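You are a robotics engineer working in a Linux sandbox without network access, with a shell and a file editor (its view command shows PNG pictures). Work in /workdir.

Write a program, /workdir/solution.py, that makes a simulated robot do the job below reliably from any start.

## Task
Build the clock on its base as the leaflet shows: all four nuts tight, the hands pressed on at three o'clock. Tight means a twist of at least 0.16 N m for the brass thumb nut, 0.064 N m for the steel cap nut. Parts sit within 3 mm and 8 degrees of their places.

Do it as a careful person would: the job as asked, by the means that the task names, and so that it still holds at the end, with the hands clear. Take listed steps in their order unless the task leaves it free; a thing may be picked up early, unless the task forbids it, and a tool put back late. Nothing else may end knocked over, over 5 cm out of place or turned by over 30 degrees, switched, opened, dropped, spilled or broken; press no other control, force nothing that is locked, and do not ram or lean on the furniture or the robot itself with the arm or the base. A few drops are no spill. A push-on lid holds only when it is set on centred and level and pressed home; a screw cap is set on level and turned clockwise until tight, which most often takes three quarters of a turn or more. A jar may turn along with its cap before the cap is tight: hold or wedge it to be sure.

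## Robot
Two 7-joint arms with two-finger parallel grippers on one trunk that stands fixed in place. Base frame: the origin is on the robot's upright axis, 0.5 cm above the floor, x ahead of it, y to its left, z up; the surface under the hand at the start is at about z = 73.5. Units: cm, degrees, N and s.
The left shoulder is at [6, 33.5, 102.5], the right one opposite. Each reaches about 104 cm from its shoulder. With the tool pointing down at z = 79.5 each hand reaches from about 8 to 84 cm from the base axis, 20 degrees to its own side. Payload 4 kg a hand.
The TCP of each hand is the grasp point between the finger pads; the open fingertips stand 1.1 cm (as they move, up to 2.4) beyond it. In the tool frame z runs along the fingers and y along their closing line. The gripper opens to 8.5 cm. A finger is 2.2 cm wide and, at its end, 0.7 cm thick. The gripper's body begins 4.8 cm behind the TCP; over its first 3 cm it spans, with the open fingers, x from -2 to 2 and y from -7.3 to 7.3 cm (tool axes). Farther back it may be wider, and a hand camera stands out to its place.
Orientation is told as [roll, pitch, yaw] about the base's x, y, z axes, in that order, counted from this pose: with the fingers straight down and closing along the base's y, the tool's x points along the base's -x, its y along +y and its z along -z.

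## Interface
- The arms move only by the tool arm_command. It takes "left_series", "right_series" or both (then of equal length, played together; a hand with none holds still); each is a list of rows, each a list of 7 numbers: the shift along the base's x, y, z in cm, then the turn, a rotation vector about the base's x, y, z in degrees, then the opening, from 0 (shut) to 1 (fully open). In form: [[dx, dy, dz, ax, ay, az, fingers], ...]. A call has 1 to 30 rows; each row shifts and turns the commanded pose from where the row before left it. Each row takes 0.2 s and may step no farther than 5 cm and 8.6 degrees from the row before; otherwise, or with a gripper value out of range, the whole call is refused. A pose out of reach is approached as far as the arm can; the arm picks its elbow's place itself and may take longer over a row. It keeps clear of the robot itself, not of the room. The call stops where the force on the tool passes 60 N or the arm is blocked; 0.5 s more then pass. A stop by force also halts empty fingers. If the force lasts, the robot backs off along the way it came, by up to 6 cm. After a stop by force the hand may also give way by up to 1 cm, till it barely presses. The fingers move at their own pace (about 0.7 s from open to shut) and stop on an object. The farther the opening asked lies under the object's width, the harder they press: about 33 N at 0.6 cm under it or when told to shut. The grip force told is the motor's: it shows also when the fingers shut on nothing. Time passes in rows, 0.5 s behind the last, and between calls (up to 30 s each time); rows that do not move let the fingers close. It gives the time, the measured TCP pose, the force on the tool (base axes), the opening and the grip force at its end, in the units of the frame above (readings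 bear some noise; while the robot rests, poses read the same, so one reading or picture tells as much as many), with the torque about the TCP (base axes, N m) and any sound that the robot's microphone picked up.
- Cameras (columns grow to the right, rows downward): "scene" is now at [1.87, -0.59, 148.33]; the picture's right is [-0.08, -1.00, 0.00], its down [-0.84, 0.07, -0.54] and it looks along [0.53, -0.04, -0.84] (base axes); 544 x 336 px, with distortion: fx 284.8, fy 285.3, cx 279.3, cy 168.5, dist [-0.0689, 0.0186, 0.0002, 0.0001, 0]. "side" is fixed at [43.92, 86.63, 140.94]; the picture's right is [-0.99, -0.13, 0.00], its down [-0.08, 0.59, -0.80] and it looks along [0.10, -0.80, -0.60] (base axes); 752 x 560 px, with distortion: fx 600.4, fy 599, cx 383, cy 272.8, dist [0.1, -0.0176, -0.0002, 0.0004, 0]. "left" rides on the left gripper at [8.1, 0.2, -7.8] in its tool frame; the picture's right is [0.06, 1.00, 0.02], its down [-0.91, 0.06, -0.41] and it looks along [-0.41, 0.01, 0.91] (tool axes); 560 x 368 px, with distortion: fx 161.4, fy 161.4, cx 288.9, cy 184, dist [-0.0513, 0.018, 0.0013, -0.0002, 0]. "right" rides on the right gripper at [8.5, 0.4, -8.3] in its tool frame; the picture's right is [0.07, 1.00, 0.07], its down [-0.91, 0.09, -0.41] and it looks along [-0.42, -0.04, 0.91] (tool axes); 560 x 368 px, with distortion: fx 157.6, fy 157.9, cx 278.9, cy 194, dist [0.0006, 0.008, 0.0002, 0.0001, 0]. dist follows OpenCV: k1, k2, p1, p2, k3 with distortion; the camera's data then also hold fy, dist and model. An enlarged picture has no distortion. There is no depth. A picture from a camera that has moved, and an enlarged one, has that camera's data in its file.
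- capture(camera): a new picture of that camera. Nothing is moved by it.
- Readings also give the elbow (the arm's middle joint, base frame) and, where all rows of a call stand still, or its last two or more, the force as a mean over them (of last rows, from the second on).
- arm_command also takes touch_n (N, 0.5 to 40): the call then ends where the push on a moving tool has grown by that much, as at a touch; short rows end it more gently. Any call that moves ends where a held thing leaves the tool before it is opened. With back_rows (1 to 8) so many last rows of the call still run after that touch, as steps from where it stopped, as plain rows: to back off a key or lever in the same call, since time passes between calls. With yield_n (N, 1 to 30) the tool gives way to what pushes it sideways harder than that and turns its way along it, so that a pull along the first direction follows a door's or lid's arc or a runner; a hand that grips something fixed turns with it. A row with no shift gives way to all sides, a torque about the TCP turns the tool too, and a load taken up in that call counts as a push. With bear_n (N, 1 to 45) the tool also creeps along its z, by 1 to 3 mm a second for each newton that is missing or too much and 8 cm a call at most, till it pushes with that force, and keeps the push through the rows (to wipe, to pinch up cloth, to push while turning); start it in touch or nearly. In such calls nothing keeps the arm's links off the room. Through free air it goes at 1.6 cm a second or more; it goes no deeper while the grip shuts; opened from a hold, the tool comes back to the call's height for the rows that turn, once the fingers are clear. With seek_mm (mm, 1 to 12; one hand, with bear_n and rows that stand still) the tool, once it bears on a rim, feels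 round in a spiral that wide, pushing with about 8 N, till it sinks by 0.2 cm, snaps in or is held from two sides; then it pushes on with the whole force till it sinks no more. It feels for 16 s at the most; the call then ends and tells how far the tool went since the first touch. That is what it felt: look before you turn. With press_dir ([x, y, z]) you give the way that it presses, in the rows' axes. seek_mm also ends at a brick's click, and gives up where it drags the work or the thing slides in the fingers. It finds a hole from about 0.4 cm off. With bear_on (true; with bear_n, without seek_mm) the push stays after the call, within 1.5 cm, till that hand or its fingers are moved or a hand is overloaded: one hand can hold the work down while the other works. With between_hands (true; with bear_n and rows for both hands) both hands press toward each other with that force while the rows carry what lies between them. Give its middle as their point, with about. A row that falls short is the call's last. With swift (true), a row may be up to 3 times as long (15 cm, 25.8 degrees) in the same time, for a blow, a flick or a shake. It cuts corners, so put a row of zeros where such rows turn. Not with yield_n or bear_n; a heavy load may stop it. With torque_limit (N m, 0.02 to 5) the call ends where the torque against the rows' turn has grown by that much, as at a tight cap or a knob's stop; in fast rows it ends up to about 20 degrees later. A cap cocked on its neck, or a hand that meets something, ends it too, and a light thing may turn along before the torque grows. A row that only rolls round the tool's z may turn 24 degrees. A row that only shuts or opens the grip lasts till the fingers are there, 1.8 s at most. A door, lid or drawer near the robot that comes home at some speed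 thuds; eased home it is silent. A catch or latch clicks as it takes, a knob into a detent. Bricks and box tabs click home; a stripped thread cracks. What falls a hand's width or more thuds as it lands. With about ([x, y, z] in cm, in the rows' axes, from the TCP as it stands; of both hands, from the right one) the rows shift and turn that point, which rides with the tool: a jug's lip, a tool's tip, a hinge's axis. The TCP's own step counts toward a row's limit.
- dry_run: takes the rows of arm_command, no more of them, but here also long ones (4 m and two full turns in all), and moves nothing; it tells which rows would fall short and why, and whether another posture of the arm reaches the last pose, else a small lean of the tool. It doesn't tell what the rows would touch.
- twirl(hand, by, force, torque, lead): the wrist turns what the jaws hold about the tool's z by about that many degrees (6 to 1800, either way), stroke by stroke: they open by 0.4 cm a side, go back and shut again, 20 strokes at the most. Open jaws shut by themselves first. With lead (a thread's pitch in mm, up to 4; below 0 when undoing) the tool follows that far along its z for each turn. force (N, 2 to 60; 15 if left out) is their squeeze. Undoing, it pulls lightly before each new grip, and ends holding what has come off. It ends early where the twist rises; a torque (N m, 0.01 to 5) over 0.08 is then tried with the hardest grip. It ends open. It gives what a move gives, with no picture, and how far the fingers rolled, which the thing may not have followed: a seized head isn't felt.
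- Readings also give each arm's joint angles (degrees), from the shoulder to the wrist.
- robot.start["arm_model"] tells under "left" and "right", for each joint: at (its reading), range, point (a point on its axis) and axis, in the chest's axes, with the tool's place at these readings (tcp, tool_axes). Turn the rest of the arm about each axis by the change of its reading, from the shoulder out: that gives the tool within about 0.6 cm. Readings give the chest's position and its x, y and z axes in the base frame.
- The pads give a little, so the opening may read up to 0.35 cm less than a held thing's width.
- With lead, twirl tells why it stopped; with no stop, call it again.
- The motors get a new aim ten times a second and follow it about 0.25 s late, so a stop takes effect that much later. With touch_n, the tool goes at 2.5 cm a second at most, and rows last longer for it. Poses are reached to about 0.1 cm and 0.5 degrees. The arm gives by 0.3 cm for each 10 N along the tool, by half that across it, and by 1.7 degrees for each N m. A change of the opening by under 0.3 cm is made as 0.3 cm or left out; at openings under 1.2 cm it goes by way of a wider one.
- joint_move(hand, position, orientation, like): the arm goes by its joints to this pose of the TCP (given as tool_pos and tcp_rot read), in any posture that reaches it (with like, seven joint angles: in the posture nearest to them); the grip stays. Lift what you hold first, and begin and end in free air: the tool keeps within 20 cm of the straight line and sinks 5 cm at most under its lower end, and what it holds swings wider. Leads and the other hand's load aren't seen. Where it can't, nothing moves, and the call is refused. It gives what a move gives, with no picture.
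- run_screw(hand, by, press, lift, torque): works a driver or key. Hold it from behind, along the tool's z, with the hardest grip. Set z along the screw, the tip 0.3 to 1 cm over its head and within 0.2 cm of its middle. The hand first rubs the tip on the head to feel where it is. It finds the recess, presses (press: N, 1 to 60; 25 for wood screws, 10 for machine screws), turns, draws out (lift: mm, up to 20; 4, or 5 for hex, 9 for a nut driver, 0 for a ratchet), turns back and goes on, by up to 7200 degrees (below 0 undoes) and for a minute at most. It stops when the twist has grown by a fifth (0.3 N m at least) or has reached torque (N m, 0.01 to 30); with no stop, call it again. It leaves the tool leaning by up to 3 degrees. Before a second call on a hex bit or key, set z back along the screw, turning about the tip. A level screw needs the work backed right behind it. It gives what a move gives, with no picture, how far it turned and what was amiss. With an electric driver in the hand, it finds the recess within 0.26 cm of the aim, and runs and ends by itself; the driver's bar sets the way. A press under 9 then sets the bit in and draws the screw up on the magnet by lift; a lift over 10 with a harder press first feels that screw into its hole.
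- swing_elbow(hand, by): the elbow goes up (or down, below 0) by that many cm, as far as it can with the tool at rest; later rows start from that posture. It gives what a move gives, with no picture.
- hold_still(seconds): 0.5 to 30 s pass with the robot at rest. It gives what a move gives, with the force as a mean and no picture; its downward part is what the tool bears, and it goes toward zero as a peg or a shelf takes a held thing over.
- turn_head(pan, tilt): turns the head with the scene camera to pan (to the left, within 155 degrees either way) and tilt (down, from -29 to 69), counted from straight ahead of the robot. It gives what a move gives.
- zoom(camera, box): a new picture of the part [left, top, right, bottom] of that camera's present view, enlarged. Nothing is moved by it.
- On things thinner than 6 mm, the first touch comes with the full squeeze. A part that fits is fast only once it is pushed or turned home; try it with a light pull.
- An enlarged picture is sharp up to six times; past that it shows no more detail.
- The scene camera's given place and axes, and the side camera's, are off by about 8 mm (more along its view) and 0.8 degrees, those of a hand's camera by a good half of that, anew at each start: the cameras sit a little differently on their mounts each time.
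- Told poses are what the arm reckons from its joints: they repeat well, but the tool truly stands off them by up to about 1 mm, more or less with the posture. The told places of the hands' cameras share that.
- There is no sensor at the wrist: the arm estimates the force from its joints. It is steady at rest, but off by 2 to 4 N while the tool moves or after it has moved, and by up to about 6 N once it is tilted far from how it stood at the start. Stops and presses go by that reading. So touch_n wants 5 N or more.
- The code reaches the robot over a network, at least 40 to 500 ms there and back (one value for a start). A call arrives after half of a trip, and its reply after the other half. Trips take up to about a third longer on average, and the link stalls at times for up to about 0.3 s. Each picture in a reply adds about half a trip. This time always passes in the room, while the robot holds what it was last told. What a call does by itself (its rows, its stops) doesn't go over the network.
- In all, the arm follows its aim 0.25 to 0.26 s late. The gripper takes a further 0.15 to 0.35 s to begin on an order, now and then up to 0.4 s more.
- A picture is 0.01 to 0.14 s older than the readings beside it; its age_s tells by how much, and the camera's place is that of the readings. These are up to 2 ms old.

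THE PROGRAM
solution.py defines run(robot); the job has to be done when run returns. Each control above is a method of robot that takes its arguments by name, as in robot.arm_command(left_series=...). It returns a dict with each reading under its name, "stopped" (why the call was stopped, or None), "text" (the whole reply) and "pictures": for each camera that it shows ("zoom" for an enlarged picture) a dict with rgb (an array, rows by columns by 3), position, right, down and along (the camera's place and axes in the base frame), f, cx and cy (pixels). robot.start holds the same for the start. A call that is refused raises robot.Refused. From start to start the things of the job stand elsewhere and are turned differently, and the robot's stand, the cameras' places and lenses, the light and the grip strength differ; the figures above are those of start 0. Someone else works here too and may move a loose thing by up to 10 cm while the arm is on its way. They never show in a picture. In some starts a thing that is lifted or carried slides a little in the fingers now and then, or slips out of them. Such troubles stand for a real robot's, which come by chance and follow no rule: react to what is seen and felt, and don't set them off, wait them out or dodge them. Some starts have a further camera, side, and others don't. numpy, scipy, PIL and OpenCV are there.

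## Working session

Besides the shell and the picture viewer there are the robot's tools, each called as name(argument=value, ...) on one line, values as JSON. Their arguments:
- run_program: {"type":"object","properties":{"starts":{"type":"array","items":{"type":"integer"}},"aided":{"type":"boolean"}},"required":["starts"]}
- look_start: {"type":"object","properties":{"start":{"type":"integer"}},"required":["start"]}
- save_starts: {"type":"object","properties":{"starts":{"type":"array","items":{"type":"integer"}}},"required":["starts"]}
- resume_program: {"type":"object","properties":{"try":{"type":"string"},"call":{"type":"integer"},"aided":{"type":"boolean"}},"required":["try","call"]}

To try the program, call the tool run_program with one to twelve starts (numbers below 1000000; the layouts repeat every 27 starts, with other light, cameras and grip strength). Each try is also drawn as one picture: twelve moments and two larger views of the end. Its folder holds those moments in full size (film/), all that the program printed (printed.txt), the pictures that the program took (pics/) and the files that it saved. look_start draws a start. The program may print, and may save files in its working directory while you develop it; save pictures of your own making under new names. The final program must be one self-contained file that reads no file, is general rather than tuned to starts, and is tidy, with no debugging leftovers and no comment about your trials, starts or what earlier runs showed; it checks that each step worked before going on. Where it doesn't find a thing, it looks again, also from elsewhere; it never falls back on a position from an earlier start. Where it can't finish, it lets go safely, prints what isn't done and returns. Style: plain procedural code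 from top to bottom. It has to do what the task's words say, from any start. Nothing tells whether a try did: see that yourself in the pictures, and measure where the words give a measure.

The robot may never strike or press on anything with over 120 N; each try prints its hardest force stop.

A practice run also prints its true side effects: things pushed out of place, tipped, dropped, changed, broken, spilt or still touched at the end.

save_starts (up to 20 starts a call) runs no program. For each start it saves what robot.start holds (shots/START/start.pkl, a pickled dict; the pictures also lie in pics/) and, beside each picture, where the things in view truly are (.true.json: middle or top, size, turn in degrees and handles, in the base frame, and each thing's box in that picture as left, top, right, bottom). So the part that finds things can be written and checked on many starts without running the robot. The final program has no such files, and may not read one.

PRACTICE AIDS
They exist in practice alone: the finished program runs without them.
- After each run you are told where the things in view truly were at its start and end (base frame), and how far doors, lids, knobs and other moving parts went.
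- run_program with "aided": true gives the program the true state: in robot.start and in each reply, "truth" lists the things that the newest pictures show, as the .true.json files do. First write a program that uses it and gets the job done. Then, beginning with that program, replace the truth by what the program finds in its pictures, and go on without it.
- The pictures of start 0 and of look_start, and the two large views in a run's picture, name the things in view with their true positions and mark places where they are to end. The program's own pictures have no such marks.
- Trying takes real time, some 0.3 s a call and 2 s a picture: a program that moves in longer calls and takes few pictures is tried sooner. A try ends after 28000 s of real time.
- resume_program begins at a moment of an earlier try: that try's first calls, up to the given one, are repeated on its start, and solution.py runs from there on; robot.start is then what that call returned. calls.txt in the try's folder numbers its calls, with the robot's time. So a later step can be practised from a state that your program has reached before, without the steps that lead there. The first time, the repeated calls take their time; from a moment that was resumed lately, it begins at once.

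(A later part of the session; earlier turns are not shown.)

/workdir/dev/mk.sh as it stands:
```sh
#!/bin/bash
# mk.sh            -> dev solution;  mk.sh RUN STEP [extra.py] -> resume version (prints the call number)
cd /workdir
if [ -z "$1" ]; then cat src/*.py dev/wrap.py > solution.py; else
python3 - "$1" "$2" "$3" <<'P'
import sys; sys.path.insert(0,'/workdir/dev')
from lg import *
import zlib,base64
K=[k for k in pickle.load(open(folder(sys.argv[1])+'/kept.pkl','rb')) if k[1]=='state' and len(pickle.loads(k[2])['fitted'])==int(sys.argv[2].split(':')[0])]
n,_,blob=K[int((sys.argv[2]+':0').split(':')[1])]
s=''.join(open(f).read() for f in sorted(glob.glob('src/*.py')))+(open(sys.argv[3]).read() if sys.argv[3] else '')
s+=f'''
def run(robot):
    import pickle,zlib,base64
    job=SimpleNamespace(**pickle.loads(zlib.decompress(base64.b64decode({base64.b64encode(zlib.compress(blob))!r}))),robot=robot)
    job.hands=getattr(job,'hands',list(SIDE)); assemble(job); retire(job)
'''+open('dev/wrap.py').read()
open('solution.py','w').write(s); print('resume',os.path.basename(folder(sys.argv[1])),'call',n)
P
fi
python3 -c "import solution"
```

run_program(starts=[26,344,345,346,347,348,349,351,352,353,354,355], aided=false)

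```text
start 26: the program ran to its end; ended at 1990 s after 1104 calls; force stops 0; side effects: none; picture: runs/037_start26/film.png
truly, at the start (base frame, cm): clock base middle [73.7, 30.3, 81.1], turned -97.0 degrees; spring barrel middle [51.3, 37.3, 75.8], turned -20.0 degrees; centre wheel middle [78.0, 76.7, 76.8], turned 28.0 degrees; copper third wheel middle [69.7, 55.4, 77.1], turned 57.0 degrees; steel escape wheel middle [53.4, 74.0, 76.0], turned -8.0 degrees; black anchor middle [52.8, 58.8, 75.5], turned 47.0 degrees; brass bridge middle [54.6, 15.5, 76.2], turned 111.0 degrees; clock bell middle [48.7, 69.0, 75.8], turned -72.0 degrees; small hour wheel middle [70.1, -5.7, 75.6], turned -22.0 degrees; dial ring middle [84.9, 2.6, 75.5], turned 46.0 degrees; brass thumb nut middle [65.2, 8.5, 75.3], turned 104.0 degrees; brass thumb nut middle [58.7, 70.1, 75.3], turned -74.0 degrees; brass thumb nut middle [71.3, -11.9, 75.3], turned 165.0 degrees; short hour hand middle [61.4, -13.1, 75.2], turned -25.0 degrees; long minute hand middle [78.0, -16.1, 75.2], turned -99.0 degrees; steel cap nut middle [58.9, -2.8, 75.5], turned 88.0 degrees
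truly, at the end (base frame, cm): clock base middle [73.7, 30.3, 81.1], turned -97.0 degrees; spring barrel middle [74.3, 34.8, 78.1], turned 13.0 degrees; centre wheel middle [73.7, 30.3, 79.2], turned 49.0 degrees; copper third wheel middle [73.3, 26.7, 80.5], turned 98.0 degrees; steel escape wheel middle [72.8, 23.5, 81.0], turned -109.0 degrees; black anchor middle [72.5, 21.0, 81.4], turned -93.0 degrees; brass bridge middle [73.7, 30.4, 82.6], turned -98.0 degrees; clock bell middle [80.1, 40.1, 80.3], turned -109.0 degrees; small hour wheel middle [73.8, 30.3, 83.7], turned 17.0 degrees; dial ring middle [73.7, 30.3, 83.3], turned -97.0 degrees; brass thumb nut middle [75.2, 42.0, 83.4], turned 38.0 degrees; brass thumb nut middle [72.2, 18.6, 83.4], turned -150.0 degrees; brass thumb nut middle [80.0, 40.1, 81.9], turned 178.0 degrees; short hour hand middle [73.4, 28.2, 85.0], turned -98.0 degrees; long minute hand middle [76.9, 30.0, 85.9], turned -96.0 degrees; steel cap nut middle [73.7, 30.3, 87.0], turned 111.0 degrees
The clock is built.

start 344: the program ran to its end; ended at 2008 s after 1045 calls; force stops 0; side effects: none; picture: runs/037_start344/film.png
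truly, at the start (base frame, cm): clock base middle [66.9, -2.7, 80.1], turned -78.0 degrees; spring barrel middle [48.4, 11.6, 74.8], turned 27.0 degrees; centre wheel middle [53.1, 35.6, 75.8], turned 80.0 degrees; copper third wheel middle [67.2, 38.8, 75.1], turned 175.0 degrees; steel escape wheel middle [59.1, 26.5, 75.0], turned 159.0 degrees; black anchor middle [77.7, 29.9, 74.5], turned -43.0 degrees; brass bridge middle [46.0, -9.6, 75.2], turned 103.0 degrees; clock bell middle [50.7, 25.8, 74.8], turned 98.0 degrees; small hour wheel middle [50.6, -35.7, 74.6], turned -98.0 degrees; dial ring middle [73.1, -31.6, 74.5], turned -58.0 degrees; brass thumb nut middle [56.4, -13.6, 74.3], turned 83.0 degrees; brass thumb nut middle [52.3, -30.7, 74.3], turned 13.0 degrees; brass thumb nut middle [36.8, 28.1, 74.3], turned -94.0 degrees; short hour hand middle [59.6, -46.8, 74.2], turned -92.0 degrees; long minute hand middle [65.5, -51.9, 74.2], turned 12.0 degrees; steel cap nut middle [58.1, -38.7, 74.5], turned 32.0 degrees
truly, at the end (base frame, cm): clock base middle [66.9, -2.7, 80.1], turned -78.0 degrees; spring barrel middle [66.0, 1.6, 77.1], turned 29.0 degrees; centre wheel middle [66.9, -2.7, 78.2], turned -2.0 degrees; copper third wheel middle [67.7, -6.3, 79.5], turned 84.0 degrees; steel escape wheel middle [68.4, -9.5, 80.0], turned 107.0 degrees; black anchor middle [68.8, -11.9, 80.4], turned -74.0 degrees; brass bridge middle [67.0, -2.6, 81.6], turned 102.0 degrees; clock bell middle [69.6, 8.6, 79.3], turned 88.0 degrees; small hour wheel middle [66.9, -2.7, 82.7], turned -73.0 degrees; dial ring middle [66.9, -2.7, 82.4], turned -78.0 degrees; brass thumb nut middle [64.4, 8.8, 82.4], turned 168.0 degrees; brass thumb nut middle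 [69.4, -14.3, 82.4], turned 9.0 degrees; brass thumb nut middle [69.6, 8.6, 80.9], turned -153.0 degrees; short hour hand middle [67.4, -4.8, 84.0], turned -77.0 degrees; long minute hand middle [70.1, -2.2, 84.9], turned -80.0 degrees; steel cap nut middle [66.9, -2.7, 86.1], turned 73.0 degrees
The clock is built.

start 345: the program ran to its end; ended at 2606 s after 1281 calls; force stops 0; side effects: none; picture: runs/037_start345/film.png
truly, at the start (base frame, cm): clock base middle [78.3, -14.5, 79.5], turned -99.0 degrees; spring barrel middle [74.0, 12.6, 74.2], turned -63.0 degrees; centre wheel middle [59.3, 22.7, 75.2], turned -43.0 degrees; copper third wheel middle [60.0, 10.6, 74.5], turned -129.0 degrees; steel escape wheel middle [87.8, 7.7, 74.4], turned 119.0 degrees; black anchor middle [72.2, 20.8, 74.0], turned 16.0 degrees; brass bridge middle [59.8, -6.2, 74.7], turned 79.0 degrees; clock bell middle [55.0, -24.6, 74.3], turned -96.0 degrees; small hour wheel middle [66.3, 32.2, 74.0], turned 100.0 degrees; dial ring middle [75.0, -41.7, 74.0], turned -103.0 degrees; brass thumb nut middle [62.9, -22.0, 73.8], turned 93.0 degrees; brass thumb nut middle [70.8, 30.9, 73.8], turned -93.0 degrees; brass thumb nut middle [59.5, -30.0, 73.8], turned 172.0 degrees; short hour hand middle [67.5, -60.8, 73.7], turned 128.0 degrees; long minute hand middle [53.4, -54.2, 73.7], turned -127.0 degrees; steel cap nut middle [52.4, -38.0, 73.9], turned -99.0 degrees
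truly, at the end (base frame, cm): clock base middle [78.2, -14.5, 79.5], turned -98.0 degrees; spring barrel middle [78.9, -10.1, 76.6], turned -133.0 degrees; centre wheel middle [78.3, -14.5, 77.6], turned -110.0 degrees; copper third wheel middle [77.7, -18.1, 78.9], turned -129.0 degrees; steel escape wheel middle [77.2, -21.3, 79.4], turned 92.0 degrees; black anchor middle [76.8, -23.8, 79.9], turned -94.0 degrees; brass bridge middle [78.3, -14.6, 81.1], turned 81.0 degrees; clock bell middle [84.8, -4.8, 78.8], turned -105.0 degrees; small hour wheel middle [78.3, -14.5, 82.1], turned 125.0 degrees; dial ring middle [78.2, -14.5, 81.8], turned -98.0 degrees; brass thumb nut middle [76.5, -26.2, 81.9], turned 115.0 degrees; brass thumb nut middle [84.7, -4.8, 80.4], turned -92.0 degrees; brass thumb nut middle [80.0, -2.8, 81.9], turned -135.0 degrees; short hour hand middle [78.0, -16.6, 83.4], turned -98.0 degrees; long minute hand middle [81.4, -15.0, 84.3], turned -99.0 degrees; steel cap nut middle [78.2, -14.5, 85.5], turned -169.0 degrees
The clock is built.

start 346: the program ran to its end; ended at 2358 s after 1128 calls; force stops 0; side effects: none; picture: runs/037_start346/film.png
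truly, at the start (base frame, cm): clock base middle [72.0, 9.7, 80.6], turned -79.0 degrees; spring barrel middle [62.3, 29.7, 75.3], turned -92.0 degrees; centre wheel middle [62.1, 49.2, 76.3], turned 140.0 degrees; copper third wheel middle [66.3, 39.0, 75.6], turned -3.0 degrees; steel escape wheel middle [60.0, 57.2, 75.5], turned 98.0 degrees; black anchor middle [58.4, -2.6, 75.1], turned 165.0 degrees; brass bridge middle [53.3, 17.3, 75.8], turned 82.0 degrees; clock bell middle [55.0, 38.0, 75.4], turned 152.0 degrees; small hour wheel middle [61.5, -27.5, 75.1], turned 12.0 degrees; dial ring middle [81.4, -25.8, 75.1], turned 6.0 degrees; brass thumb nut middle [52.5, -5.5, 74.9], turned -103.0 degrees; brass thumb nut middle [72.6, 54.8, 74.9], turned 180.0 degrees; brass thumb nut middle [65.2, -16.2, 74.9], turned 150.0 degrees; short hour hand middle [77.2, -40.1, 74.8], turned -159.0 degrees; long minute hand middle [57.0, -29.8, 74.8], turned 52.0 degrees; steel cap nut middle [83.6, 34.9, 75.0], turned -70.0 degrees
truly, at the end (base frame, cm): clock base middle [71.9, 9.7, 80.6], turned -80.0 degrees; spring barrel middle [71.1, 14.1, 77.7], turned -121.0 degrees; centre wheel middle [71.9, 9.7, 78.7], turned 89.0 degrees; copper third wheel middle [72.6, 6.1, 80.0], turned -1.0 degrees; steel escape wheel middle [73.2, 2.9, 80.5], turned 28.0 degrees; black anchor middle [73.6, 0.4, 81.0], turned -79.0 degrees; brass bridge middle [71.9, 9.6, 82.2], turned -80.0 degrees; clock bell middle [75.0, 20.9, 79.9], turned 83.0 degrees; small hour wheel middle [71.9, 9.8, 83.2], turned -8.0 degrees; dial ring middle [71.9, 9.7, 82.9], turned -80.0 degrees; brass thumb nut middle [69.8, 21.3, 83.0], turned -39.0 degrees; brass thumb nut middle [75.0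, 20.9, 81.5], turned 154.0 degrees; brass thumb nut middle [74.1, -1.9, 83.0], turned 158.0 degrees; short hour hand middle [72.3, 7.6, 84.5], turned -79.0 degrees; long minute hand middle [75.1, 10.5, 85.4], turned -77.0 degrees; steel cap nut middle [71.9, 9.7, 86.6], turned -106.0 degrees
The clock is built.

start 347: the program ran to its end; ended at 1847 s after 1115 calls; force stops 0; side effects: none; picture: runs/037_start347/film.png
truly, at the start (base frame, cm): clock base middle [65.5, 20.4, 79.4], turned -81.0 degrees; spring barrel middle [51.4, 46.2, 74.2], turned 50.0 degrees; centre wheel middle [40.5, 51.8, 75.2], turned 102.0 degrees; copper third wheel middle [60.1, 55.7, 75.5], turned 56.0 degrees; steel escape wheel middle [71.4, 58.2, 74.4], turned -25.0 degrees; black anchor middle [58.0, -6.6, 73.9], turned -175.0 degrees; brass bridge middle [45.5, 25.5, 74.6], turned -72.0 degrees; clock bell middle [48.0, 69.7, 74.2], turned -104.0 degrees; small hour wheel middle [41.0, 45.4, 74.0], turned 99.0 degrees; dial ring middle [77.8, -3.5, 73.9], turned -159.0 degrees; brass thumb nut middle [50.5, 5.8, 73.7], turned 11.0 degrees; brass thumb nut middle [55.7, 3.8, 73.7], turned -14.0 degrees; brass thumb nut middle [57.2, -12.1, 73.7], turned -81.0 degrees; short hour hand middle [59.3, -19.1, 73.6], turned -7.0 degrees; long minute hand middle [73.1, -26.6, 73.6], turned -87.0 degrees; steel cap nut middle [75.2, 31.3, 73.9], turned 43.0 degrees
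truly, at the end (base frame, cm): clock base middle [65.5, 20.5, 79.4], turned -81.0 degrees; spring barrel middle [64.8, 24.9, 76.5], turned -1.0 degrees; centre wheel middle [65.6, 20.4, 77.5], turned 83.0 degrees; copper third wheel middle [66.1, 16.8, 78.8], turned -47.0 degrees; steel escape wheel middle [66.6, 13.6, 79.3], turned -92.0 degrees; black anchor middle [66.9, 11.1, 79.8], turned -77.0 degrees; brass bridge middle [65.5, 20.5, 81.0], turned -81.0 degrees; clock bell middle [68.9, 31.6, 78.7], turned -135.0 degrees; small hour wheel middle [65.5, 20.4, 82.1], turned 88.0 degrees; dial ring middle [65.5, 20.5, 81.7], turned -81.0 degrees; brass thumb nut middle [67.3, 8.8, 81.8], turned 9.0 degrees; brass thumb nut middle [63.7, 32.1, 81.8], turned 101.0 degrees; brass thumb nut middle [68.9, 31.6, 80.3], turned -48.0 degrees; short hour hand middle [65.8, 18.3, 83.3], turned -82.0 degrees; long minute hand middle [68.7, 21.0, 84.3], turned -79.0 degrees; steel cap nut middle [65.5, 20.5, 85.4], turned 11.0 degrees
The clock is built.

start 348: the program ran to its end; ended at 2157 s after 1146 calls; force stops 0; side effects: none; picture: runs/037_start348/film.png
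truly, at the start (base frame, cm): clock base middle [66.2, 3.2, 80.3], turned -101.0 degrees; spring barrel middle [57.1, -25.6, 75.0], turned -161.0 degrees; centre wheel middle [78.1, 33.5, 76.0], turned 77.0 degrees; copper third wheel middle [47.3, 44.9, 75.3], turned 74.0 degrees; steel escape wheel middle [47.5, 27.5, 75.2], turned 179.0 degrees; black anchor middle [50.0, 32.7, 74.7], turned 76.0 degrees; brass bridge middle [50.4, 2.1, 75.4], turned -88.0 degrees; clock bell middle [52.0, 19.5, 75.0], turned 19.0 degrees; small hour wheel middle [63.0, 51.1, 74.8], turned 129.0 degrees; dial ring middle [71.0, -26.4, 74.7], turned 68.0 degrees; brass thumb nut middle [75.0, 52.4, 74.5], turned -65.0 degrees; brass thumb nut middle [68.6, -15.8, 74.5], turned -75.0 degrees; brass thumb nut middle [56.0, -16.4, 74.5], turned -11.0 degrees; short hour hand middle [69.3, -42.9, 74.4], turned -153.0 degrees; long minute hand middle [55.3, -35.8, 74.4], turned -81.0 degrees; steel cap nut middle [49.5, -18.6, 74.7], turned 157.0 degrees
truly, at the end (base frame, cm): clock base middle [66.2, 3.2, 80.3], turned -101.0 degrees; spring barrel middle [67.0, 7.5, 77.3], turned 150.0 degrees; centre wheel middle [66.2, 3.2, 78.4], turned 46.0 degrees; copper third wheel middle [65.5, -0.4, 79.7], turned -24.0 degrees; steel escape wheel middle [64.9, -3.7, 80.2], turned 131.0 degrees; black anchor middle [64.4, -6.1, 80.6], turned -97.0 degrees; brass bridge middle [66.1, 3.1, 81.8], turned -101.0 degrees; clock bell middle [73.0, 12.5, 79.5], turned 22.0 degrees; small hour wheel middle [66.2, 3.2, 82.9], turned 100.0 degrees; dial ring middle [66.2, 3.2, 82.5], turned -101.0 degrees; brass thumb nut middle [68.3, 14.8, 82.6], turned -164.0 degrees; brass thumb nut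 middle [73.0, 12.5, 81.1], turned -100.0 degrees; brass thumb nut middle [64.0, -8.4, 82.6], turned -21.0 degrees; short hour hand middle [65.7, 1.1, 84.2], turned -101.0 degrees; long minute hand middle [69.3, 2.6, 85.1], turned -99.0 degrees; steel cap nut middle [66.2, 3.2, 86.2], turned 137.0 degrees
The clock is built.

start 349: the program ran to its end; ended at 1636 s after 1031 calls; force stops 0; side effects: none; picture: runs/037_start349/film.png
truly, at the start (base frame, cm): clock base middle [45.6, 46.9, 79.6], turned -49.0 degrees; spring barrel middle [22.7, 50.7, 74.3], turned -71.0 degrees; centre wheel middle [9.8, 79.6, 75.3], turned -63.0 degrees; copper third wheel middle [25.8, 91.0, 74.6], turned 78.0 degrees; steel escape wheel middle [33.6, 74.4, 75.5], turned -136.0 degrees; black anchor middle [53.5, 8.2, 74.1], turned -143.0 degrees; brass bridge middle [36.9, 35.8, 74.8], turned 139.0 degrees; clock bell middle [10.4, 70.1, 74.4], turned -172.0 degrees; small hour wheel middle [15.5, 60.0, 74.1], turned 46.0 degrees; dial ring middle [68.2, 25.4, 74.1], turned -21.0 degrees; brass thumb nut middle [39.1, 21.5, 73.9], turned -167.0 degrees; brass thumb nut middle [51.6, 24.8, 73.9], turned -42.0 degrees; brass thumb nut middle [18.4, 71.1, 73.9], turned -95.0 degrees; short hour hand middle [82.4, 30.7, 73.8], turned -154.0 degrees; long minute hand middle [70.3, 6.6, 73.8], turned -91.0 degrees; steel cap nut middle [44.9, 16.0, 74.0], turned -161.0 degrees
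truly, at the end (base frame, cm): clock base middle [45.6, 46.9, 79.6], turned -49.0 degrees; spring barrel middle [42.7, 50.3, 76.7], turned -80.0 degrees; centre wheel middle [45.6, 46.9, 77.7], turned -116.0 degrees; copper third wheel middle [47.9, 44.2, 79.0], turned -18.0 degrees; steel escape wheel middle [50.1, 41.7, 79.5], turned 150.0 degrees; black anchor middle [51.7, 39.8, 79.9], turned -48.0 degrees; brass bridge middle [45.5, 46.9, 81.2], turned 131.0 degrees; clock bell middle [42.5, 58.2, 78.9], turned 149.0 degrees; small hour wheel middle [45.6, 47.0, 82.2], turned -141.0 degrees; dial ring middle [45.6, 46.9, 81.9], turned -49.0 degrees; brass thumb nut middle [37.9, 55.9, 82.0], turned 173.0 degrees; brass thumb nut middle [53.3, 38.0, 82.0], turned -5.0 degrees; brass thumb nut middle [42.5, 58.2, 80.5], turned -137.0 degrees; short hour hand middle [47.0, 45.3, 83.5], turned -49.0 degrees; long minute hand middle [48.0, 49.0, 84.4], turned -50.0 degrees; steel cap nut middle [45.6, 46.9, 85.6], turned -130.0 degrees
The clock is built.

start 351: the program ran to its end; ended at 2145 s after 1107 calls; force stops 0; side effects: none; picture: runs/037_start351/film.png
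truly, at the start (base frame, cm): clock base middle [52.3, -4.9, 80.8], turned 92.0 degrees; spring barrel middle [47.5, 21.1, 75.5], turned -146.0 degrees; centre wheel middle [62.6, 44.2, 76.5], turned 162.0 degrees; copper third wheel middle [74.1, 34.2, 75.8], turned 156.0 degrees; steel escape wheel middle [40.1, 20.3, 75.7], turned 160.0 degrees; black anchor middle [35.0, 13.1, 75.2], turned 121.0 degrees; brass bridge middle [37.7, -13.6, 75.9], turned 102.0 degrees; clock bell middle [44.5, 42.0, 75.5], turned -99.0 degrees; small hour wheel middle [28.2, -22.8, 75.3], turned -80.0 degrees; dial ring middle [61.9, -35.7, 75.2], turned -105.0 degrees; brass thumb nut middle [44.5, -23.4, 75.0], turned -113.0 degrees; brass thumb nut middle [51.8, -28.8, 75.0], turned -22.0 degrees; brass thumb nut middle [43.0, -38.5, 75.0], turned -46.0 degrees; short hour hand middle [66.0, -51.1, 74.9], turned -35.0 degrees; long minute hand middle [33.9, -40.2, 74.9], turned 64.0 degrees; steel cap nut middle [42.8, 29.6, 75.2], turned 51.0 degrees
truly, at the end (base frame, cm): clock base middle [52.2, -4.9, 80.8], turned 92.0 degrees; spring barrel middle [52.4, -9.3, 77.8], turned -165.0 degrees; centre wheel middle [52.3, -4.9, 78.8], turned 32.0 degrees; copper third wheel middle [52.1, -1.3, 80.1], turned 87.0 degrees; steel escape wheel middle [52.0, 2.1, 80.6], turned 152.0 degrees; black anchor middle [52.0, 4.5, 81.1], turned 95.0 degrees; brass bridge middle [52.3, -4.9, 82.3], turned 92.0 degrees; clock bell middle [47.6, -15.6, 80.0], turned -157.0 degrees; small hour wheel middle [52.3, -4.9, 83.4], turned -8.0 degrees; dial ring middle [52.2, -4.9, 83.0], turned 92.0 degrees; brass thumb nut middle [47.6, -15.5, 81.6], turned 172.0 degrees; brass thumb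 nut middle [51.9, 6.9, 83.1], turned 8.0 degrees; brass thumb nut middle [52.6, -16.7, 83.1], turned -24.0 degrees; short hour hand middle [52.2, -2.7, 84.6], turned 92.0 degrees; long minute hand middle [49.0, -5.0, 85.6], turned 92.0 degrees; steel cap nut middle [52.2, -4.9, 86.7], turned 13.0 degrees
The clock is built.

start 352: the program ran to its end; ended at 1050 s after 636 calls; force stops 0; side effects: none; picture: runs/037_start352/film.png
truly, at the start (base frame, cm): clock base middle [67.3, 13.9, 79.5], turned -73.0 degrees; spring barrel middle [46.7, 35.1, 74.2], turned -20.0 degrees; centre wheel middle [62.4, 53.8, 76.2], turned -122.0 degrees; copper third wheel middle [45.1, 13.5, 74.5], turned 112.0 degrees; steel escape wheel middle [54.5, 51.0, 74.4], turned 1.0 degrees; black anchor middle [84.6, 20.7, 74.0], turned 101.0 degrees; brass bridge middle [52.0, 9.2, 74.7], turned -73.0 degrees; clock bell middle [57.8, -21.6, 74.3], turned 19.0 degrees; small hour wheel middle [46.3, 2.0, 74.0], turned 26.0 degrees; dial ring middle [75.9, -18.3, 74.0], turned -68.0 degrees; brass thumb nut middle [75.6, 50.6, 73.8], turned -56.0 degrees; brass thumb nut middle [51.0, -20.5, 73.8], turned -109.0 degrees; brass thumb nut middle [62.2, -28.9, 73.8], turned -129.0 degrees; short hour hand middle [55.9, -28.3, 73.7], turned 113.0 degrees; long minute hand middle [89.6, -27.6, 73.7], turned -114.0 degrees; steel cap nut middle [45.6, 42.8, 73.9], turned -105.0 degrees
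truly, at the end (base frame, cm): clock base middle [67.3, 13.9, 79.5], turned -73.0 degrees; spring barrel middle [66.1, 18.2, 76.6], turned -42.0 degrees; centre wheel middle [67.3, 13.9, 77.6], turned 173.0 degrees; copper third wheel middle [74.7, 25.1, 74.8], turned 138.0 degrees; steel escape wheel middle [54.5, 51.0, 74.4], turned 1.0 degrees; black anchor middle [84.6, 20.7, 74.0], turned 101.0 degrees; brass bridge middle [52.0, 9.3, 74.7], turned -74.0 degrees; clock bell middle [57.8, -21.6, 74.3], turned 19.0 degrees; small hour wheel middle [46.3, 2.0, 74.0], turned 26.0 degrees; dial ring middle [75.9, -18.3, 74.0], turned -68.0 degrees; brass thumb nut middle [75.6, 50.6, 73.8], turned -56.0 degrees; brass thumb nut middle [51.0, -20.5, 73.8], turned -109.0 degrees; brass thumb nut middle [62.2, -28.9, 73.8], turned -129.0 degrees; short hour hand middle [55.9, -28.3, 73.7], turned 113.0 degrees; long minute hand middle [89.6, -27.6, 73.7], turned -114.0 degrees; steel cap nut middle [45.6, 42.8, 73.9], turned -105.0 degrees
The clock is not finished: the third wheel could not be set on its pin; still to be fitted: third wheel, escape wheel, anchor, bell, bridge, thumb nut, thumb nut, thumb nut, hour wheel, dial, hour hand, minute hand, cap nut.

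start 353: the program ran to its end; ended at 2086 s after 1176 calls; force stops 0; side effects: none; picture: runs/037_start353/film.png
truly, at the start (base frame, cm): clock base middle [73.5, -14.8, 80.3], turned -86.0 degrees; spring barrel middle [59.7, 24.1, 75.0], turned 56.0 degrees; centre wheel middle [78.8, 10.2, 77.0], turned 23.0 degrees; copper third wheel middle [90.0, 22.4, 75.3], turned -35.0 degrees; steel escape wheel middle [77.8, 21.6, 76.2], turned 6.0 degrees; black anchor middle [60.5, -27.3, 74.8], turned -47.0 degrees; brass bridge middle [54.4, -11.5, 75.5], turned 71.0 degrees; clock bell middle [57.7, 8.8, 75.1], turned 88.0 degrees; small hour wheel middle [69.5, 10.3, 74.8], turned -32.0 degrees; dial ring middle [76.4, -40.3, 74.8], turned -95.0 degrees; brass thumb nut middle [60.8, -41.6, 74.6], turned -59.0 degrees; brass thumb nut middle [67.3, 39.2, 74.6], turned 104.0 degrees; brass thumb nut middle [52.4, -30.8, 74.6], turned 47.0 degrees; short hour hand middle [58.0, -52.9, 74.5], turned 17.0 degrees; long minute hand middle [77.0, -51.6, 74.5], turned -85.0 degrees; steel cap nut middle [53.6, -34.5, 74.7], turned 127.0 degrees
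truly, at the end (base frame, cm): clock base middle [73.5, -14.8, 80.3], turned -86.0 degrees; spring barrel middle [73.2, -10.4, 77.4], turned -70.0 degrees; centre wheel middle [73.5, -14.8, 78.4], turned 15.0 degrees; copper third wheel middle [73.7, -18.4, 79.7], turned -52.0 degrees; steel escape wheel middle [74.0, -21.7, 80.2], turned 19.0 degrees; black anchor middle [74.1, -24.2, 80.6], turned -82.0 degrees; brass bridge middle [73.5, -14.8, 81.9], turned 94.0 degrees; clock bell middle [77.8, -4.0, 79.6], turned 81.0 degrees; small hour wheel middle [73.5, -14.8, 82.9], turned -62.0 degrees; dial ring middle [73.5, -14.8, 82.6], turned -86.0 degrees; brass thumb nut middle [74.3, -26.6, 82.7], turned -56.0 degrees; brass thumb nut middle [77.7, -4.0, 81.2], turned 100.0 degrees; brass thumb nut middle [72.6, -3.0, 82.7], turned -9.0 degrees; short hour hand middle [73.6, -16.9, 84.2], turned -86.0 degrees; long minute hand middle [76.7, -14.6, 85.1], turned -87.0 degrees; steel cap nut middle [73.5, -14.8, 86.3], turned -146.0 degrees
The clock is built.

start 354: the program ran to its end; ended at 2178 s after 1204 calls; force stops 0; side effects: none; picture: runs/037_start354/film.png
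truly, at the start (base frame, cm): clock base middle [73.8, -4.5, 79.4], turned -103.0 degrees; spring barrel middle [59.2, 15.2, 74.1], turned 145.0 degrees; centre wheel middle [73.4, 42.3, 75.1], turned 51.0 degrees; copper third wheel middle [73.6, 26.2, 75.4], turned 46.0 degrees; steel escape wheel middle [83.1, 34.0, 74.3], turned 44.0 degrees; black anchor middle [48.7, -34.0, 73.9], turned -52.0 degrees; brass bridge middle [55.4, -3.8, 74.6], turned 94.0 degrees; clock bell middle [55.1, 27.5, 74.2], turned 154.0 degrees; small hour wheel middle [46.0, -28.7, 73.9], turned 153.0 degrees; dial ring middle [67.4, -34.5, 73.9], turned -91.0 degrees; brass thumb nut middle [54.6, 41.5, 73.7], turned 23.0 degrees; brass thumb nut middle [54.3, -28.7, 73.7], turned -72.0 degrees; brass thumb nut middle [50.0, -15.5, 73.7], turned -67.0 degrees; short hour hand middle [51.6, -42.0, 73.6], turned -31.0 degrees; long minute hand middle [65.2, -55.3, 73.6], turned -95.0 degrees; steel cap nut middle [48.1, 1.3, 73.8], turned -166.0 degrees
truly, at the end (base frame, cm): clock base middle [73.7, -4.5, 79.4], turned -102.0 degrees; spring barrel middle [74.7, -0.1, 76.5], turned 122.0 degrees; centre wheel middle [73.7, -4.4, 77.5], turned 22.0 degrees; copper third wheel middle [72.9, -8.0, 78.8], turned 91.0 degrees; steel escape wheel middle [72.2, -11.2, 79.3], turned 32.0 degrees; black anchor middle [71.7, -13.6, 79.7], turned -102.0 degrees; brass bridge middle [73.7, -4.4, 81.0], turned 78.0 degrees; clock bell middle [80.8, 4.7, 78.7], turned 81.0 degrees; small hour wheel middle [73.7, -4.5, 82.0], turned 95.0 degrees; dial ring middle [73.7, -4.5, 81.7], turned -102.0 degrees; brass thumb nut middle [76.3, 7.1, 81.8], turned 9.0 degrees; brass thumb nut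 middle [80.9, 4.7, 80.3], turned -48.0 degrees; brass thumb nut middle [71.2, -16.0, 81.8], turned -86.0 degrees; short hour hand middle [73.3, -6.5, 83.3], turned -102.0 degrees; long minute hand middle [76.9, -4.9, 84.2], turned -99.0 degrees; steel cap nut middle [73.7, -4.5, 85.4], turned -147.0 degrees
The clock is built.

start 355: the program ran to its end; ended at 1994 s after 1204 calls; force stops 0; side effects: none; picture: runs/037_start355/film.png
truly, at the start (base frame, cm): clock base middle [65.3, 19.2, 80.0], turned -78.0 degrees; spring barrel middle [54.4, 42.0, 74.7], turned -163.0 degrees; centre wheel middle [75.1, 54.2, 75.7], turned 98.0 degrees; copper third wheel middle [45.4, 45.4, 75.0], turned -114.0 degrees; steel escape wheel middle [76.8, 38.9, 74.9], turned 171.0 degrees; black anchor middle [57.6, -0.2, 74.4], turned 77.0 degrees; brass bridge middle [52.0, 19.7, 75.1], turned -83.0 degrees; clock bell middle [51.1, -7.6, 74.7], turned -153.0 degrees; small hour wheel middle [44.1, 22.5, 74.5], turned 128.0 degrees; dial ring middle [77.2, -6.0, 74.4], turned 17.0 degrees; brass thumb nut middle [47.6, 8.1, 74.2], turned -19.0 degrees; brass thumb nut middle [39.8, 53.4, 74.2], turned -71.0 degrees; brass thumb nut middle [56.9, -6.6, 74.2], turned 138.0 degrees; short hour hand middle [57.1, -13.8, 74.1], turned -4.0 degrees; long minute hand middle [62.9, -22.6, 74.1], turned -25.0 degrees; steel cap nut middle [55.1, 59.0, 74.4], turned -47.0 degrees
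truly, at the end (base frame, cm): clock base middle [65.3, 19.2, 80.0], turned -78.0 degrees; spring barrel middle [64.4, 23.5, 77.0], turned 159.0 degrees; centre wheel middle [65.3, 19.2, 78.0], turned 46.0 degrees; copper third wheel middle [66.0, 15.6, 79.3], turned 164.0 degrees; steel escape wheel middle [66.7, 12.4, 79.8], turned 121.0 degrees; black anchor middle [67.2, 9.9, 80.3], turned -74.0 degrees; brass bridge middle [65.2, 19.1, 81.5], turned 102.0 degrees; clock bell middle [68.1, 30.5, 79.2], turned -75.0 degrees; small hour wheel middle [65.3, 19.1, 82.6], turned 170.0 degrees; dial ring middle [65.3, 19.2, 82.2], turned -78.0 degrees; brass thumb nut middle [62.8, 30.7, 82.3], turned -19.0 degrees; brass thumb nut middle [68.0, 30.5, 80.8], turned -119.0 degrees; brass thumb nut middle [67.7, 7.6, 82.3], turned 146.0 degrees; short hour hand middle [65.7, 17.1, 83.8], turned -78.0 degrees; long minute hand middle [68.5, 19.8, 84.8], turned -78.0 degrees; steel cap nut middle [65.3, 19.2, 85.9], turned -35.0 degrees
The clock is built.
```

```bash
cd /workdir; cp solution.py dev/final_037.py; ls runs/037_start352; grep -n -i -E "left the tool|thud|stopped" runs/037_start352/calls.txt | head -20; sed -n 200,215p runs/037_start352/calls.txt | cut -c1-200
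```

```text
calls.txt
film
film.png
pics
printed.txt
solution.py
200 305.4 s arm_command
201 307.2 s arm_command
202 308.5 s arm_command
203 310.3 s arm_command
204 310.5 s zoom
205 312.2 s arm_command
206 313.1 s arm_command
207 318.1 s arm_command
208 319.2 s turn_head
209 319.4 s capture
210 319.6 s zoom
211 327.1 s zoom
212 330.0 s zoom
213 330.3 s zoom
214 338.1 s zoom
215 340.1 s zoom
```

View /workdir/runs/037_start352/film.png

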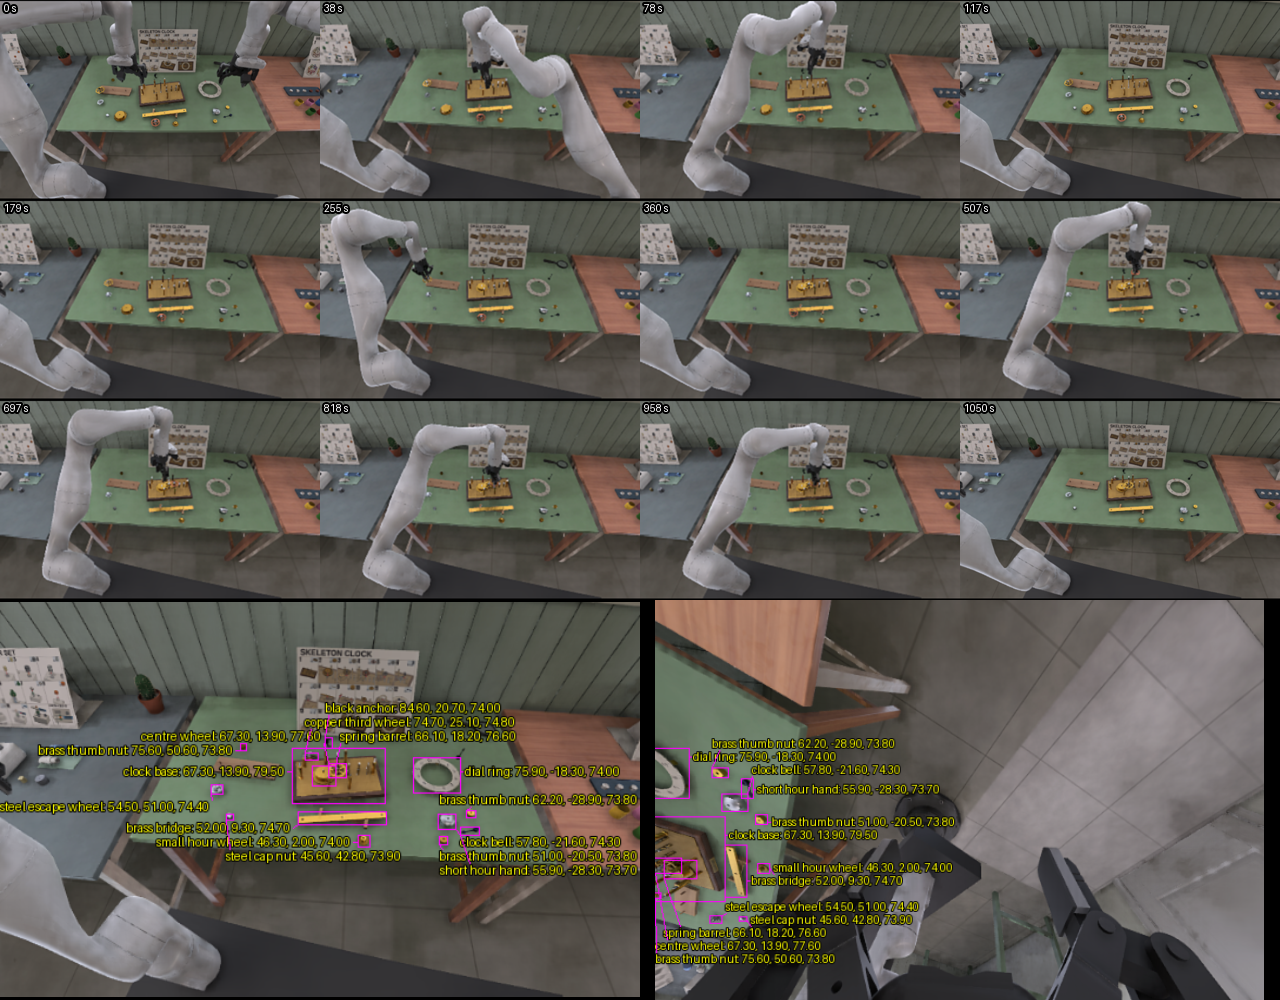

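```bash
cd /workdir; dev/mk.sh; cat src/45_planning.py src/15_room.py
```

```text
# ---------------------------------------------------------------- choosing a hand and a hold

def holds(kind):
    """Ways to hold a part from above, as (cost, tool pose in the part's frame)."""
    height, width, depth = GRIPS[kind]
    places = [(0.0, (0, 0, 0), 0)]
    if kind == 'bridge':
        places = [(0.5 * abs(x) + 12 * z, (x, 0, z), heading)
                  for z in (0, 0.38) for x in (0, -2.5, 2.5, -4, 4) for heading in (0, 180)]
    elif kind == 'dial':
        places = [(0.0, 6.58 * about_z(a)[:, 0], a + b) for a in range(0, 360, 10) for b in (-90, 90)]
    elif kind in POINTERS:
        places = [(0.0, (0, 0, 0), flat) for flat in np.arange(22.5, 360, 45)]
    slants = [(0, 0, 0), (0, 0.45, 0.6), (12, 0.3, 0.8), (22, 0.55, 1.3), (32, 0.7, 2), (37, 0.7, 2.6), (42, 0.7, 3.2),
              (48, 0.7, 4.5)] + [(12, -0.15, 0.8), (22, 0.1, 1.3), (32, 0.25, 2)] * (kind == 'anchor')
    for tilt, aside, cost in slants:
        for extra, place, heading in places:
            axes = tool_axes(heading, tilt)
            touch = place + UP * (height - depth + (1.1 - aside) * np.sin(np.radians(tilt)))
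            yield cost + extra, (touch - axes @ [-aside, 0, fingertip(width)], axes)


def side_holds(kind):
    """Ways to hold a fallen part, across its axis or along it, as (cost, tool pose in the part's frame, width)."""
    point, width = SIDE_GRIPS[kind]
    height = GRIPS[kind][0]
    headings = range(0, 360, 90 if kind in HANDS else 180 if kind in POINTERS else 360)
    frames = [(point, about_z(heading), width) for heading in headings]
    if kind in (*HANDS, *TWIST):
        frames += [(UP * height / 2, rodrigues([side * np.pi / 2, 0, 0]), height) for side in (1, -1)]
    for (point, frame, width), tilt in product(frames, range(-170, 181, 10)):
        axes = frame @ tool_axes(0, tilt)
        for aside, bite, cost in ((0, 1.1, 0), (0.3, 0.6, 0.3), (0.8, 0.5, 1), (0.8, 0.33, 2)):
            for side in (1, -1) if aside else (1,):
                hold = point - axes @ [side * aside, 0, fingertip(width) - bite], axes
                if room(bulk(kind, (np.zeros(3), LEVEL)), hold, width + 0.9) > 0.08:
                    yield 1 + cost, hold, width


def like_poses(kind, pose):
    """The poses in which a part looks the same as in this one."""
    step = 180 if kind == 'bridge' else 360 if kind == 'dial' or kind in POINTERS else 10
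    return [(pose[0], pose[1] @ about_z(turn)) for turn in range(0, 360, step)]


def nearest_like(kind, pose, axes):
    """The pose, turned as near to these axes as the part's symmetry allows."""
    likes = like_poses(kind, pose)
    if len(likes) > 2:
        return pose[0], pose[1] @ about_z(bearing(axes[:, 0] @ pose[1]))
    return max(likes, key=lambda like: like[1][:, 0] @ axes[:, 0])


def load_of(kind, hold):
    return np.vstack([bulk(kind, inverse(hold))[::3], inverse(hold)[0]])


def reach_cost(job, hand, pose, load):
    return (strain(hand, *pose) + strain(hand, *aloft(job, pose, load))) / 2 + 0.001 * abs(posture(hand, *pose)[0][6])


def cramp(job, around, pose, opening):
    """The cost of having the gripper at this pose, for its nearness to the table and the things on it."""
    cost = crowding(headroom(pose, opening, job.base[0][2]) + 0.02)
    if cost == np.inf:
        return cost
    return max(cost / 2, crowding(room(around, pose, opening))) + min(2.0, crowding(room(job.clutter, pose, opening)))


def ways_to_take(job, hand, kind, pose, hold, width, around):
    """Gives (cost, tool pose, opening) for each way to take the part from this pose."""
    load = load_of(kind, hold)
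    for at in (chain(like, hold) for like in like_poses(kind, pose)):
        cost = reach_cost(job, hand, at, load) + 3 * abs(at[1][2, 1]) if at[1][2, 2] < -0.4 else np.inf
        for extra, play in ((0, 1.4), (0.5, 0.6)) if cost < np.inf else ():
            opening = min(width + play, WIDEST)
            yield cost + extra + cramp(job, around, at, opening), at, opening


def leaning(pose, hold, deg):
    """The part's pose leant toward one of the fingers that hold it."""
    return pose[0], pose[1] @ rodrigues(np.radians(deg) * np.cross(UP, hold[1][:, 1]))


def ways_to_put(job, hand, kind, pose, hold, around, fall):
    """Gives (cost, tool pose, (drop, lean)) for each way to put the part there, letting go up to `fall` cm early."""
    load = load_of(kind, hold)
    for like, lean in product(like_poses(kind, pose), LEANS.get(kind, [0])):
        at = chain(leaning(like, hold, lean), hold)
        cost = reach_cost(job, hand, at, load) + 0.6 * abs(lean)
        for drop in (0, 0.7, 1.4, 2.1) if cost < np.inf else ():
            if abs(lean) / 20 <= drop <= fall:
                gap = room(around, shifted(at, UP * drop), GRIPS[kind][1] + 0.5)
                yield cost + drop + crowding(gap), at, (drop, lean)


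def cheapest(ways):
    return min(ways, key=lambda way: way[0], default=(np.inf, None, None))


def plan(job, part, source, step):
    """The best way for one hand to bring a part from a pose to its pin."""
    kind, width = part.kind, GRIPS[part.kind][1]
    around, target = obstacles(job, part), chain(job.base, seat_of(step))
    best = SimpleNamespace(cost=np.inf, part=part)
    for cost, hold in holds(kind) if lean_of(source[1]) < 70 else ():
        for hand in job.hands if cost < best.cost else ():
            put_cost, put, manner = cheapest(ways_to_put(job, hand, kind, target, hold, around, step.fall))
            if cost + put_cost < best.cost:
                take_cost, take, opening = cheapest(ways_to_take(job, hand, kind, source, hold, width, around))
                if cost + put_cost + take_cost < best.cost:
                    best = SimpleNamespace(cost=cost + put_cost + take_cost, part=part, hand=hand, hold=hold,
                                           width=width, take=take, opening=opening, put=put, rest=None)
                    best.drop, best.lean = manner
    return best


def rests(kind, hold, width):
    """Gives (cost, tilt, height) for each tool pose at which the held part meets the table; upright is cheapest."""
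    points = bulk(kind, inverse(hold))
    for tilt in range(-44, 65, 2):
        axes = tool_axes(0, tilt)
        heights = points @ axes[2]
        cost = (lean_of(axes @ hold[1].T) / 25) ** 2 + 2 * (heights.mean() - heights.min())
        yield cost + crowding(headroom((-UP * heights.min(), axes), width, 0) + 0.02) / 2, tilt, -heights.min()


def ways_to_set_down(job, part, hand, hold, width):
    """Tool poses that leave the part on bare ground and as upright as can be, the best first."""
    around, load = obstacles(job, part), load_of(part.kind, hold)
    extent = cdist(load, inverse(hold)[0][None]).max()
    space = cdist(job.bare[:, :2], np.vstack([around[::3], job.clutter[::3]])[:, :2]).min(1) - extent
    awkward = (0.1 * abs(norm((job.bare - SHOULDER[hand])[:, :2], axis=1) - 48) + 0.04 * abs(job.bare[:, 1])
               - 0.4 * np.minimum(space, 6) + 50 * np.maximum(1.5 - space, 0))
    ways = []
    for (cost, tilt, height), k in product(sorted(rests(part.kind, hold, width))[:7:3], np.argsort(awkward)[:40:4]):
        for heading in range(-150, 151, 30) if cost < np.inf else ():
            axes = tool_axes(azimuth(hand, job.bare[k]) + heading, tilt)
            at = job.bare[k] + UP * height - axes @ inverse(hold)[0] * [1, 1, 0], axes
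            effort = cost + awkward[k] + reach_cost(job, hand, at, load)
            if effort < np.inf:
                ways.append((effort + cramp(job, around, at, min(width + 1, WIDEST)), at))
    return sorted((way for way in ways if way[0] < np.inf), key=lambda way: way[0])


def relay(job, part, step, limit):
    """A way to move the part to bare ground so that it is more upright, or can be fitted at a cost under the limit."""
    kind, around, takes = part.kind, obstacles(job, part), []
    options = [(*option, GRIPS[kind][1]) for option in holds(kind)]
    options += list(side_holds(kind)) if lean_of(part.pose[1]) > 25 and kind in SIDE_GRIPS else []
    for (cost, hold, width), hand in product(options, job.hands):
        take_cost, take, opening = cheapest(ways_to_take(job, hand, kind, part.pose, hold, width, around))
        if take_cost < np.inf:
            takes.append(SimpleNamespace(cost=cost + take_cost + min(rests(kind, hold, width))[0], part=part,
                                         hand=hand, hold=hold, width=width, take=take, opening=opening, put=None))
    for way in sorted(takes, key=lambda way: way.cost)[:12]:
        for _, way.rest in ways_to_set_down(job, part, way.hand, way.hold, way.width)[:60:3]:
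            after = chain(way.rest, inverse(way.hold))
            if lean_of(part.pose[1]) > 15 or plan(job, part, upright(after), step).cost < limit:
                return way
    return None


# ---------------------------------------------------------------- keeping clear

def fingertip(opening):
    """How far the fingertips stand beyond the TCP."""
    return np.sqrt(5.715 ** 2 - (opening / 2 - 0.55) ** 2) - 3.265


@lru_cache
def gripper_solids(opening):
    """Corners of convex solids that cover the gripper's +y half: pad, two links, palm, body and camera."""
    gap, tip = opening / 2 - 0.05, fingertip(opening) + 0.05
    sections = [
        (-1.15, 1.15, [(gap, tip), (gap + 0.8, tip), (gap + 1.45, tip - 0.6), (gap + 1.45, tip - 4), (gap, tip - 4)]),
        (-1.8, 1.8, [(gap, tip - 3.6), (gap + 3.1, tip - 4.4), (6.5 + gap / 3.5, -6.5 - gap / 2), (gap, tip - 5.2)]),
        (-2, 2, [(gap, tip - 4.3), (gap + 1.4, tip - 4.3), (2, -7.5), (0.6, -7.5)]),
        (-2, 2, [(-1, -4.8), (2.2, -4.8), (4.2, -8), (-1, -8)]),
        (-5.5, 4, [(-4, -8), (4.2, -8), (4.2, -WRIST), (-4, -WRIST)]),
        (4, 10.5, [(-4, -7.5), (4.5, -7.5), (4.5, -14), (-4, -14)])]
    return [np.array([(x, y, z) for y, z in corners for x in ends]) for *ends, corners in sections]


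CAUTION = (1, 2, 2, 2, 4, 4)


@lru_cache
def gripper_faces(opening):
    """The planes of these solids, scaled so that those farther from the fingertips ask for more room."""
    return [np.unique(ConvexHull(corners).equations.round(4), axis=0) / scale
            for corners, scale in zip(gripper_solids(opening), CAUTION)]


def room(points, pose, opening):
    """How far the gripper at this pose keeps from the points."""
    local = placed(inverse(pose), points)
    local[:, 1] = abs(local[:, 1])
    local = local[(local[:, 1] < 10) & (abs(local[:, 0] - 2.5) < 12)]
    return min((faces[:, :3] @ local.T + faces[:, 3:]).max(0).min(initial=1.0) for faces in gripper_faces(opening))


def headroom(pose, opening, level):
    """How far the gripper at this pose keeps above a level."""
    slope = pose[1][2] * [1, 0, 1] - abs(pose[1][2]) * [0, 1, 0]
    return min(((corners @ slope).min() + pose[0][2] - level) / scale
               for corners, scale in zip(gripper_solids(opening), CAUTION))


def crowding(gap):
    return np.inf if gap < 0.08 else 4 * max(0.0, 0.6 - gap) ** 2


def bulk(kind, pose):
    form = FALLEN.get(kind, SHAPES[kind])
    return placed(pose, np.vstack([form.edges[::2, :3], form.patches[0][1]]))


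def obstacles(job, without=None):
    """Points on the leaflet, the clock as built so far and the loose parts."""
    clock = [circle(r if z <= shoulder else 0.3, z, 6, (x, y))[:, :3] for x, y, tip, shoulder, r in PINS.values()
             for z in (shoulder - 1.5, *np.linspace(shoulder, tip, int(tip - shoulder) + 2))]
    clock += [grid(PLATE * UP, 14.5, 8.75, 1.25).reshape(-1, 3)] + [bulk(*fitted) for fitted in job.fitted]
    loose = [bulk(part.kind, part.pose) for part in job.loose if part is not without]
    return np.vstack([job.leaflet, placed(job.base, np.vstack(clock))] + loose)


def aloft(job, pose, load=NO_LOAD):
    """The tool pose raised until the fingers and their load (points in the tool's axes) pass over the clock."""
    hang = max(2.7, -(load @ pose[1][2]).min())
    return shifted(pose, UP * max(0.0, job.base[0][2] + 14.2 + hang - pose[0][2]))


def drawn_in(hand, pose, by):
    away = (pose[0] - SHOULDER[hand]) * [1, 1, 0]
    return shifted(pose, -away / norm(away) * np.clip(norm(away) - 42, 0, by))


def route_trouble(job, hand, stations, load):
    """Above zero where the way through these poses is out of reach or comes near the leaflet."""
    trouble = 0.0
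    for pose in (pose for a, b in zip(stations, stations[1:]) for pose in path(hand, a, b, 3)):
        gap = min(room(job.leaflet, pose, WIDEST), cdist(placed(pose, load), job.leaflet).min(initial=9) / 6)
        trouble += max(0.0, 0.6 - gap) + 0.3 * np.isinf(strain(hand, *pose))
    return trouble


def lowest_pass(job, pose, load, around):
    """The least height at which the laden tool passes well over what lies under this pose."""
    while True:
        lower_pose = shifted(pose, -UP)
        points = placed(lower_pose, load)
        near = around[abs(around - points.mean(0)).max(1) < 16]
        gap = min(cdist(points, near).min(initial=9), points[:, 2].min() - job.base[0][2])
        if gap < 2.4 or room(near, lower_pose, 5.5) < 1:
            return pose[0][2]
        pose = lower_pose


def kept_low(job, hand, route, load, goal):
    """The route lowered so that the load stays near the table and rises only for what is in its way."""
    around = np.vstack([obstacles(job, job.way.part), job.clutter[::3] + 2 * UP])
    poses = [route[0]] + [pose for a, b in zip(route, route[1:]) for pose in path(hand, a, b, 2)]
    heights = maximum_filter1d([lowest_pass(job, pose, load, around) for pose in poses], 5)
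    heights = np.maximum(heights, min(tool(job, hand)[0][2], goal[0][2]))
    return [(np.append(p[:2], z), axes)
            for (p, axes), z in zip(poses + poses[-1:], [*heights, max(heights[-1], goal[0][2])])]


def straighten(job, hand, load=NO_LOAD):
    """Takes the arm to its parking place in the usual posture, from which it strays as it works."""
    for goal in (aloft(job, tool(job, hand), load), *(turned(park_pose(job, hand), deg) for deg in (0, 60, -60))):
        move(job, hand, goal)
        if joint_move(job, hand, *park_pose(job, hand)):
            return


def route_to(job, hand, goal, load):
    start, end = aloft(job, tool(job, hand), load), aloft(job, goal, load)
    routes = [[start, end]] + [[start, *(shifted(drawn_in(hand, pose, by), UP * rise) for pose in (start, end)), end]
                               for rise in (0, 14) for by in (8, 16, 26, 40)]
    if route_trouble(job, hand, routes[0], load) > 0:
        routes.sort(key=lambda route: route_trouble(job, hand, route, load))
    return routes[0] if load is NO_LOAD else kept_low(job, hand, routes[0], load, goal)


def travel(job, hand, goal, load=NO_LOAD):
    """Takes the tool up, and over to above the goal; the other hand makes way first. A load goes low and gently."""
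    if job.at_work not in (None, hand):
        park(job)
    job.at_work, pace = hand, 4.5 if load is NO_LOAD else 2.1
    stopped = move(job, hand, *route_to(job, hand, goal, load), pace=pace)
    if stopped == 'out of reach' and strain(hand, *aloft(job, goal, load)) < np.inf:
        straighten(job, hand, load)
        move(job, hand, *route_to(job, hand, goal, load), pace=pace)


def park(job):
    hand = job.at_work
    if hand:
        travel(job, hand, park_pose(job, hand))
        if abs(job.reading[hand + '_joint angles'] - posture(hand, *park_pose(job, hand))[0]).max() > 30:
            straighten(job, hand)
        job.at_work = None
```

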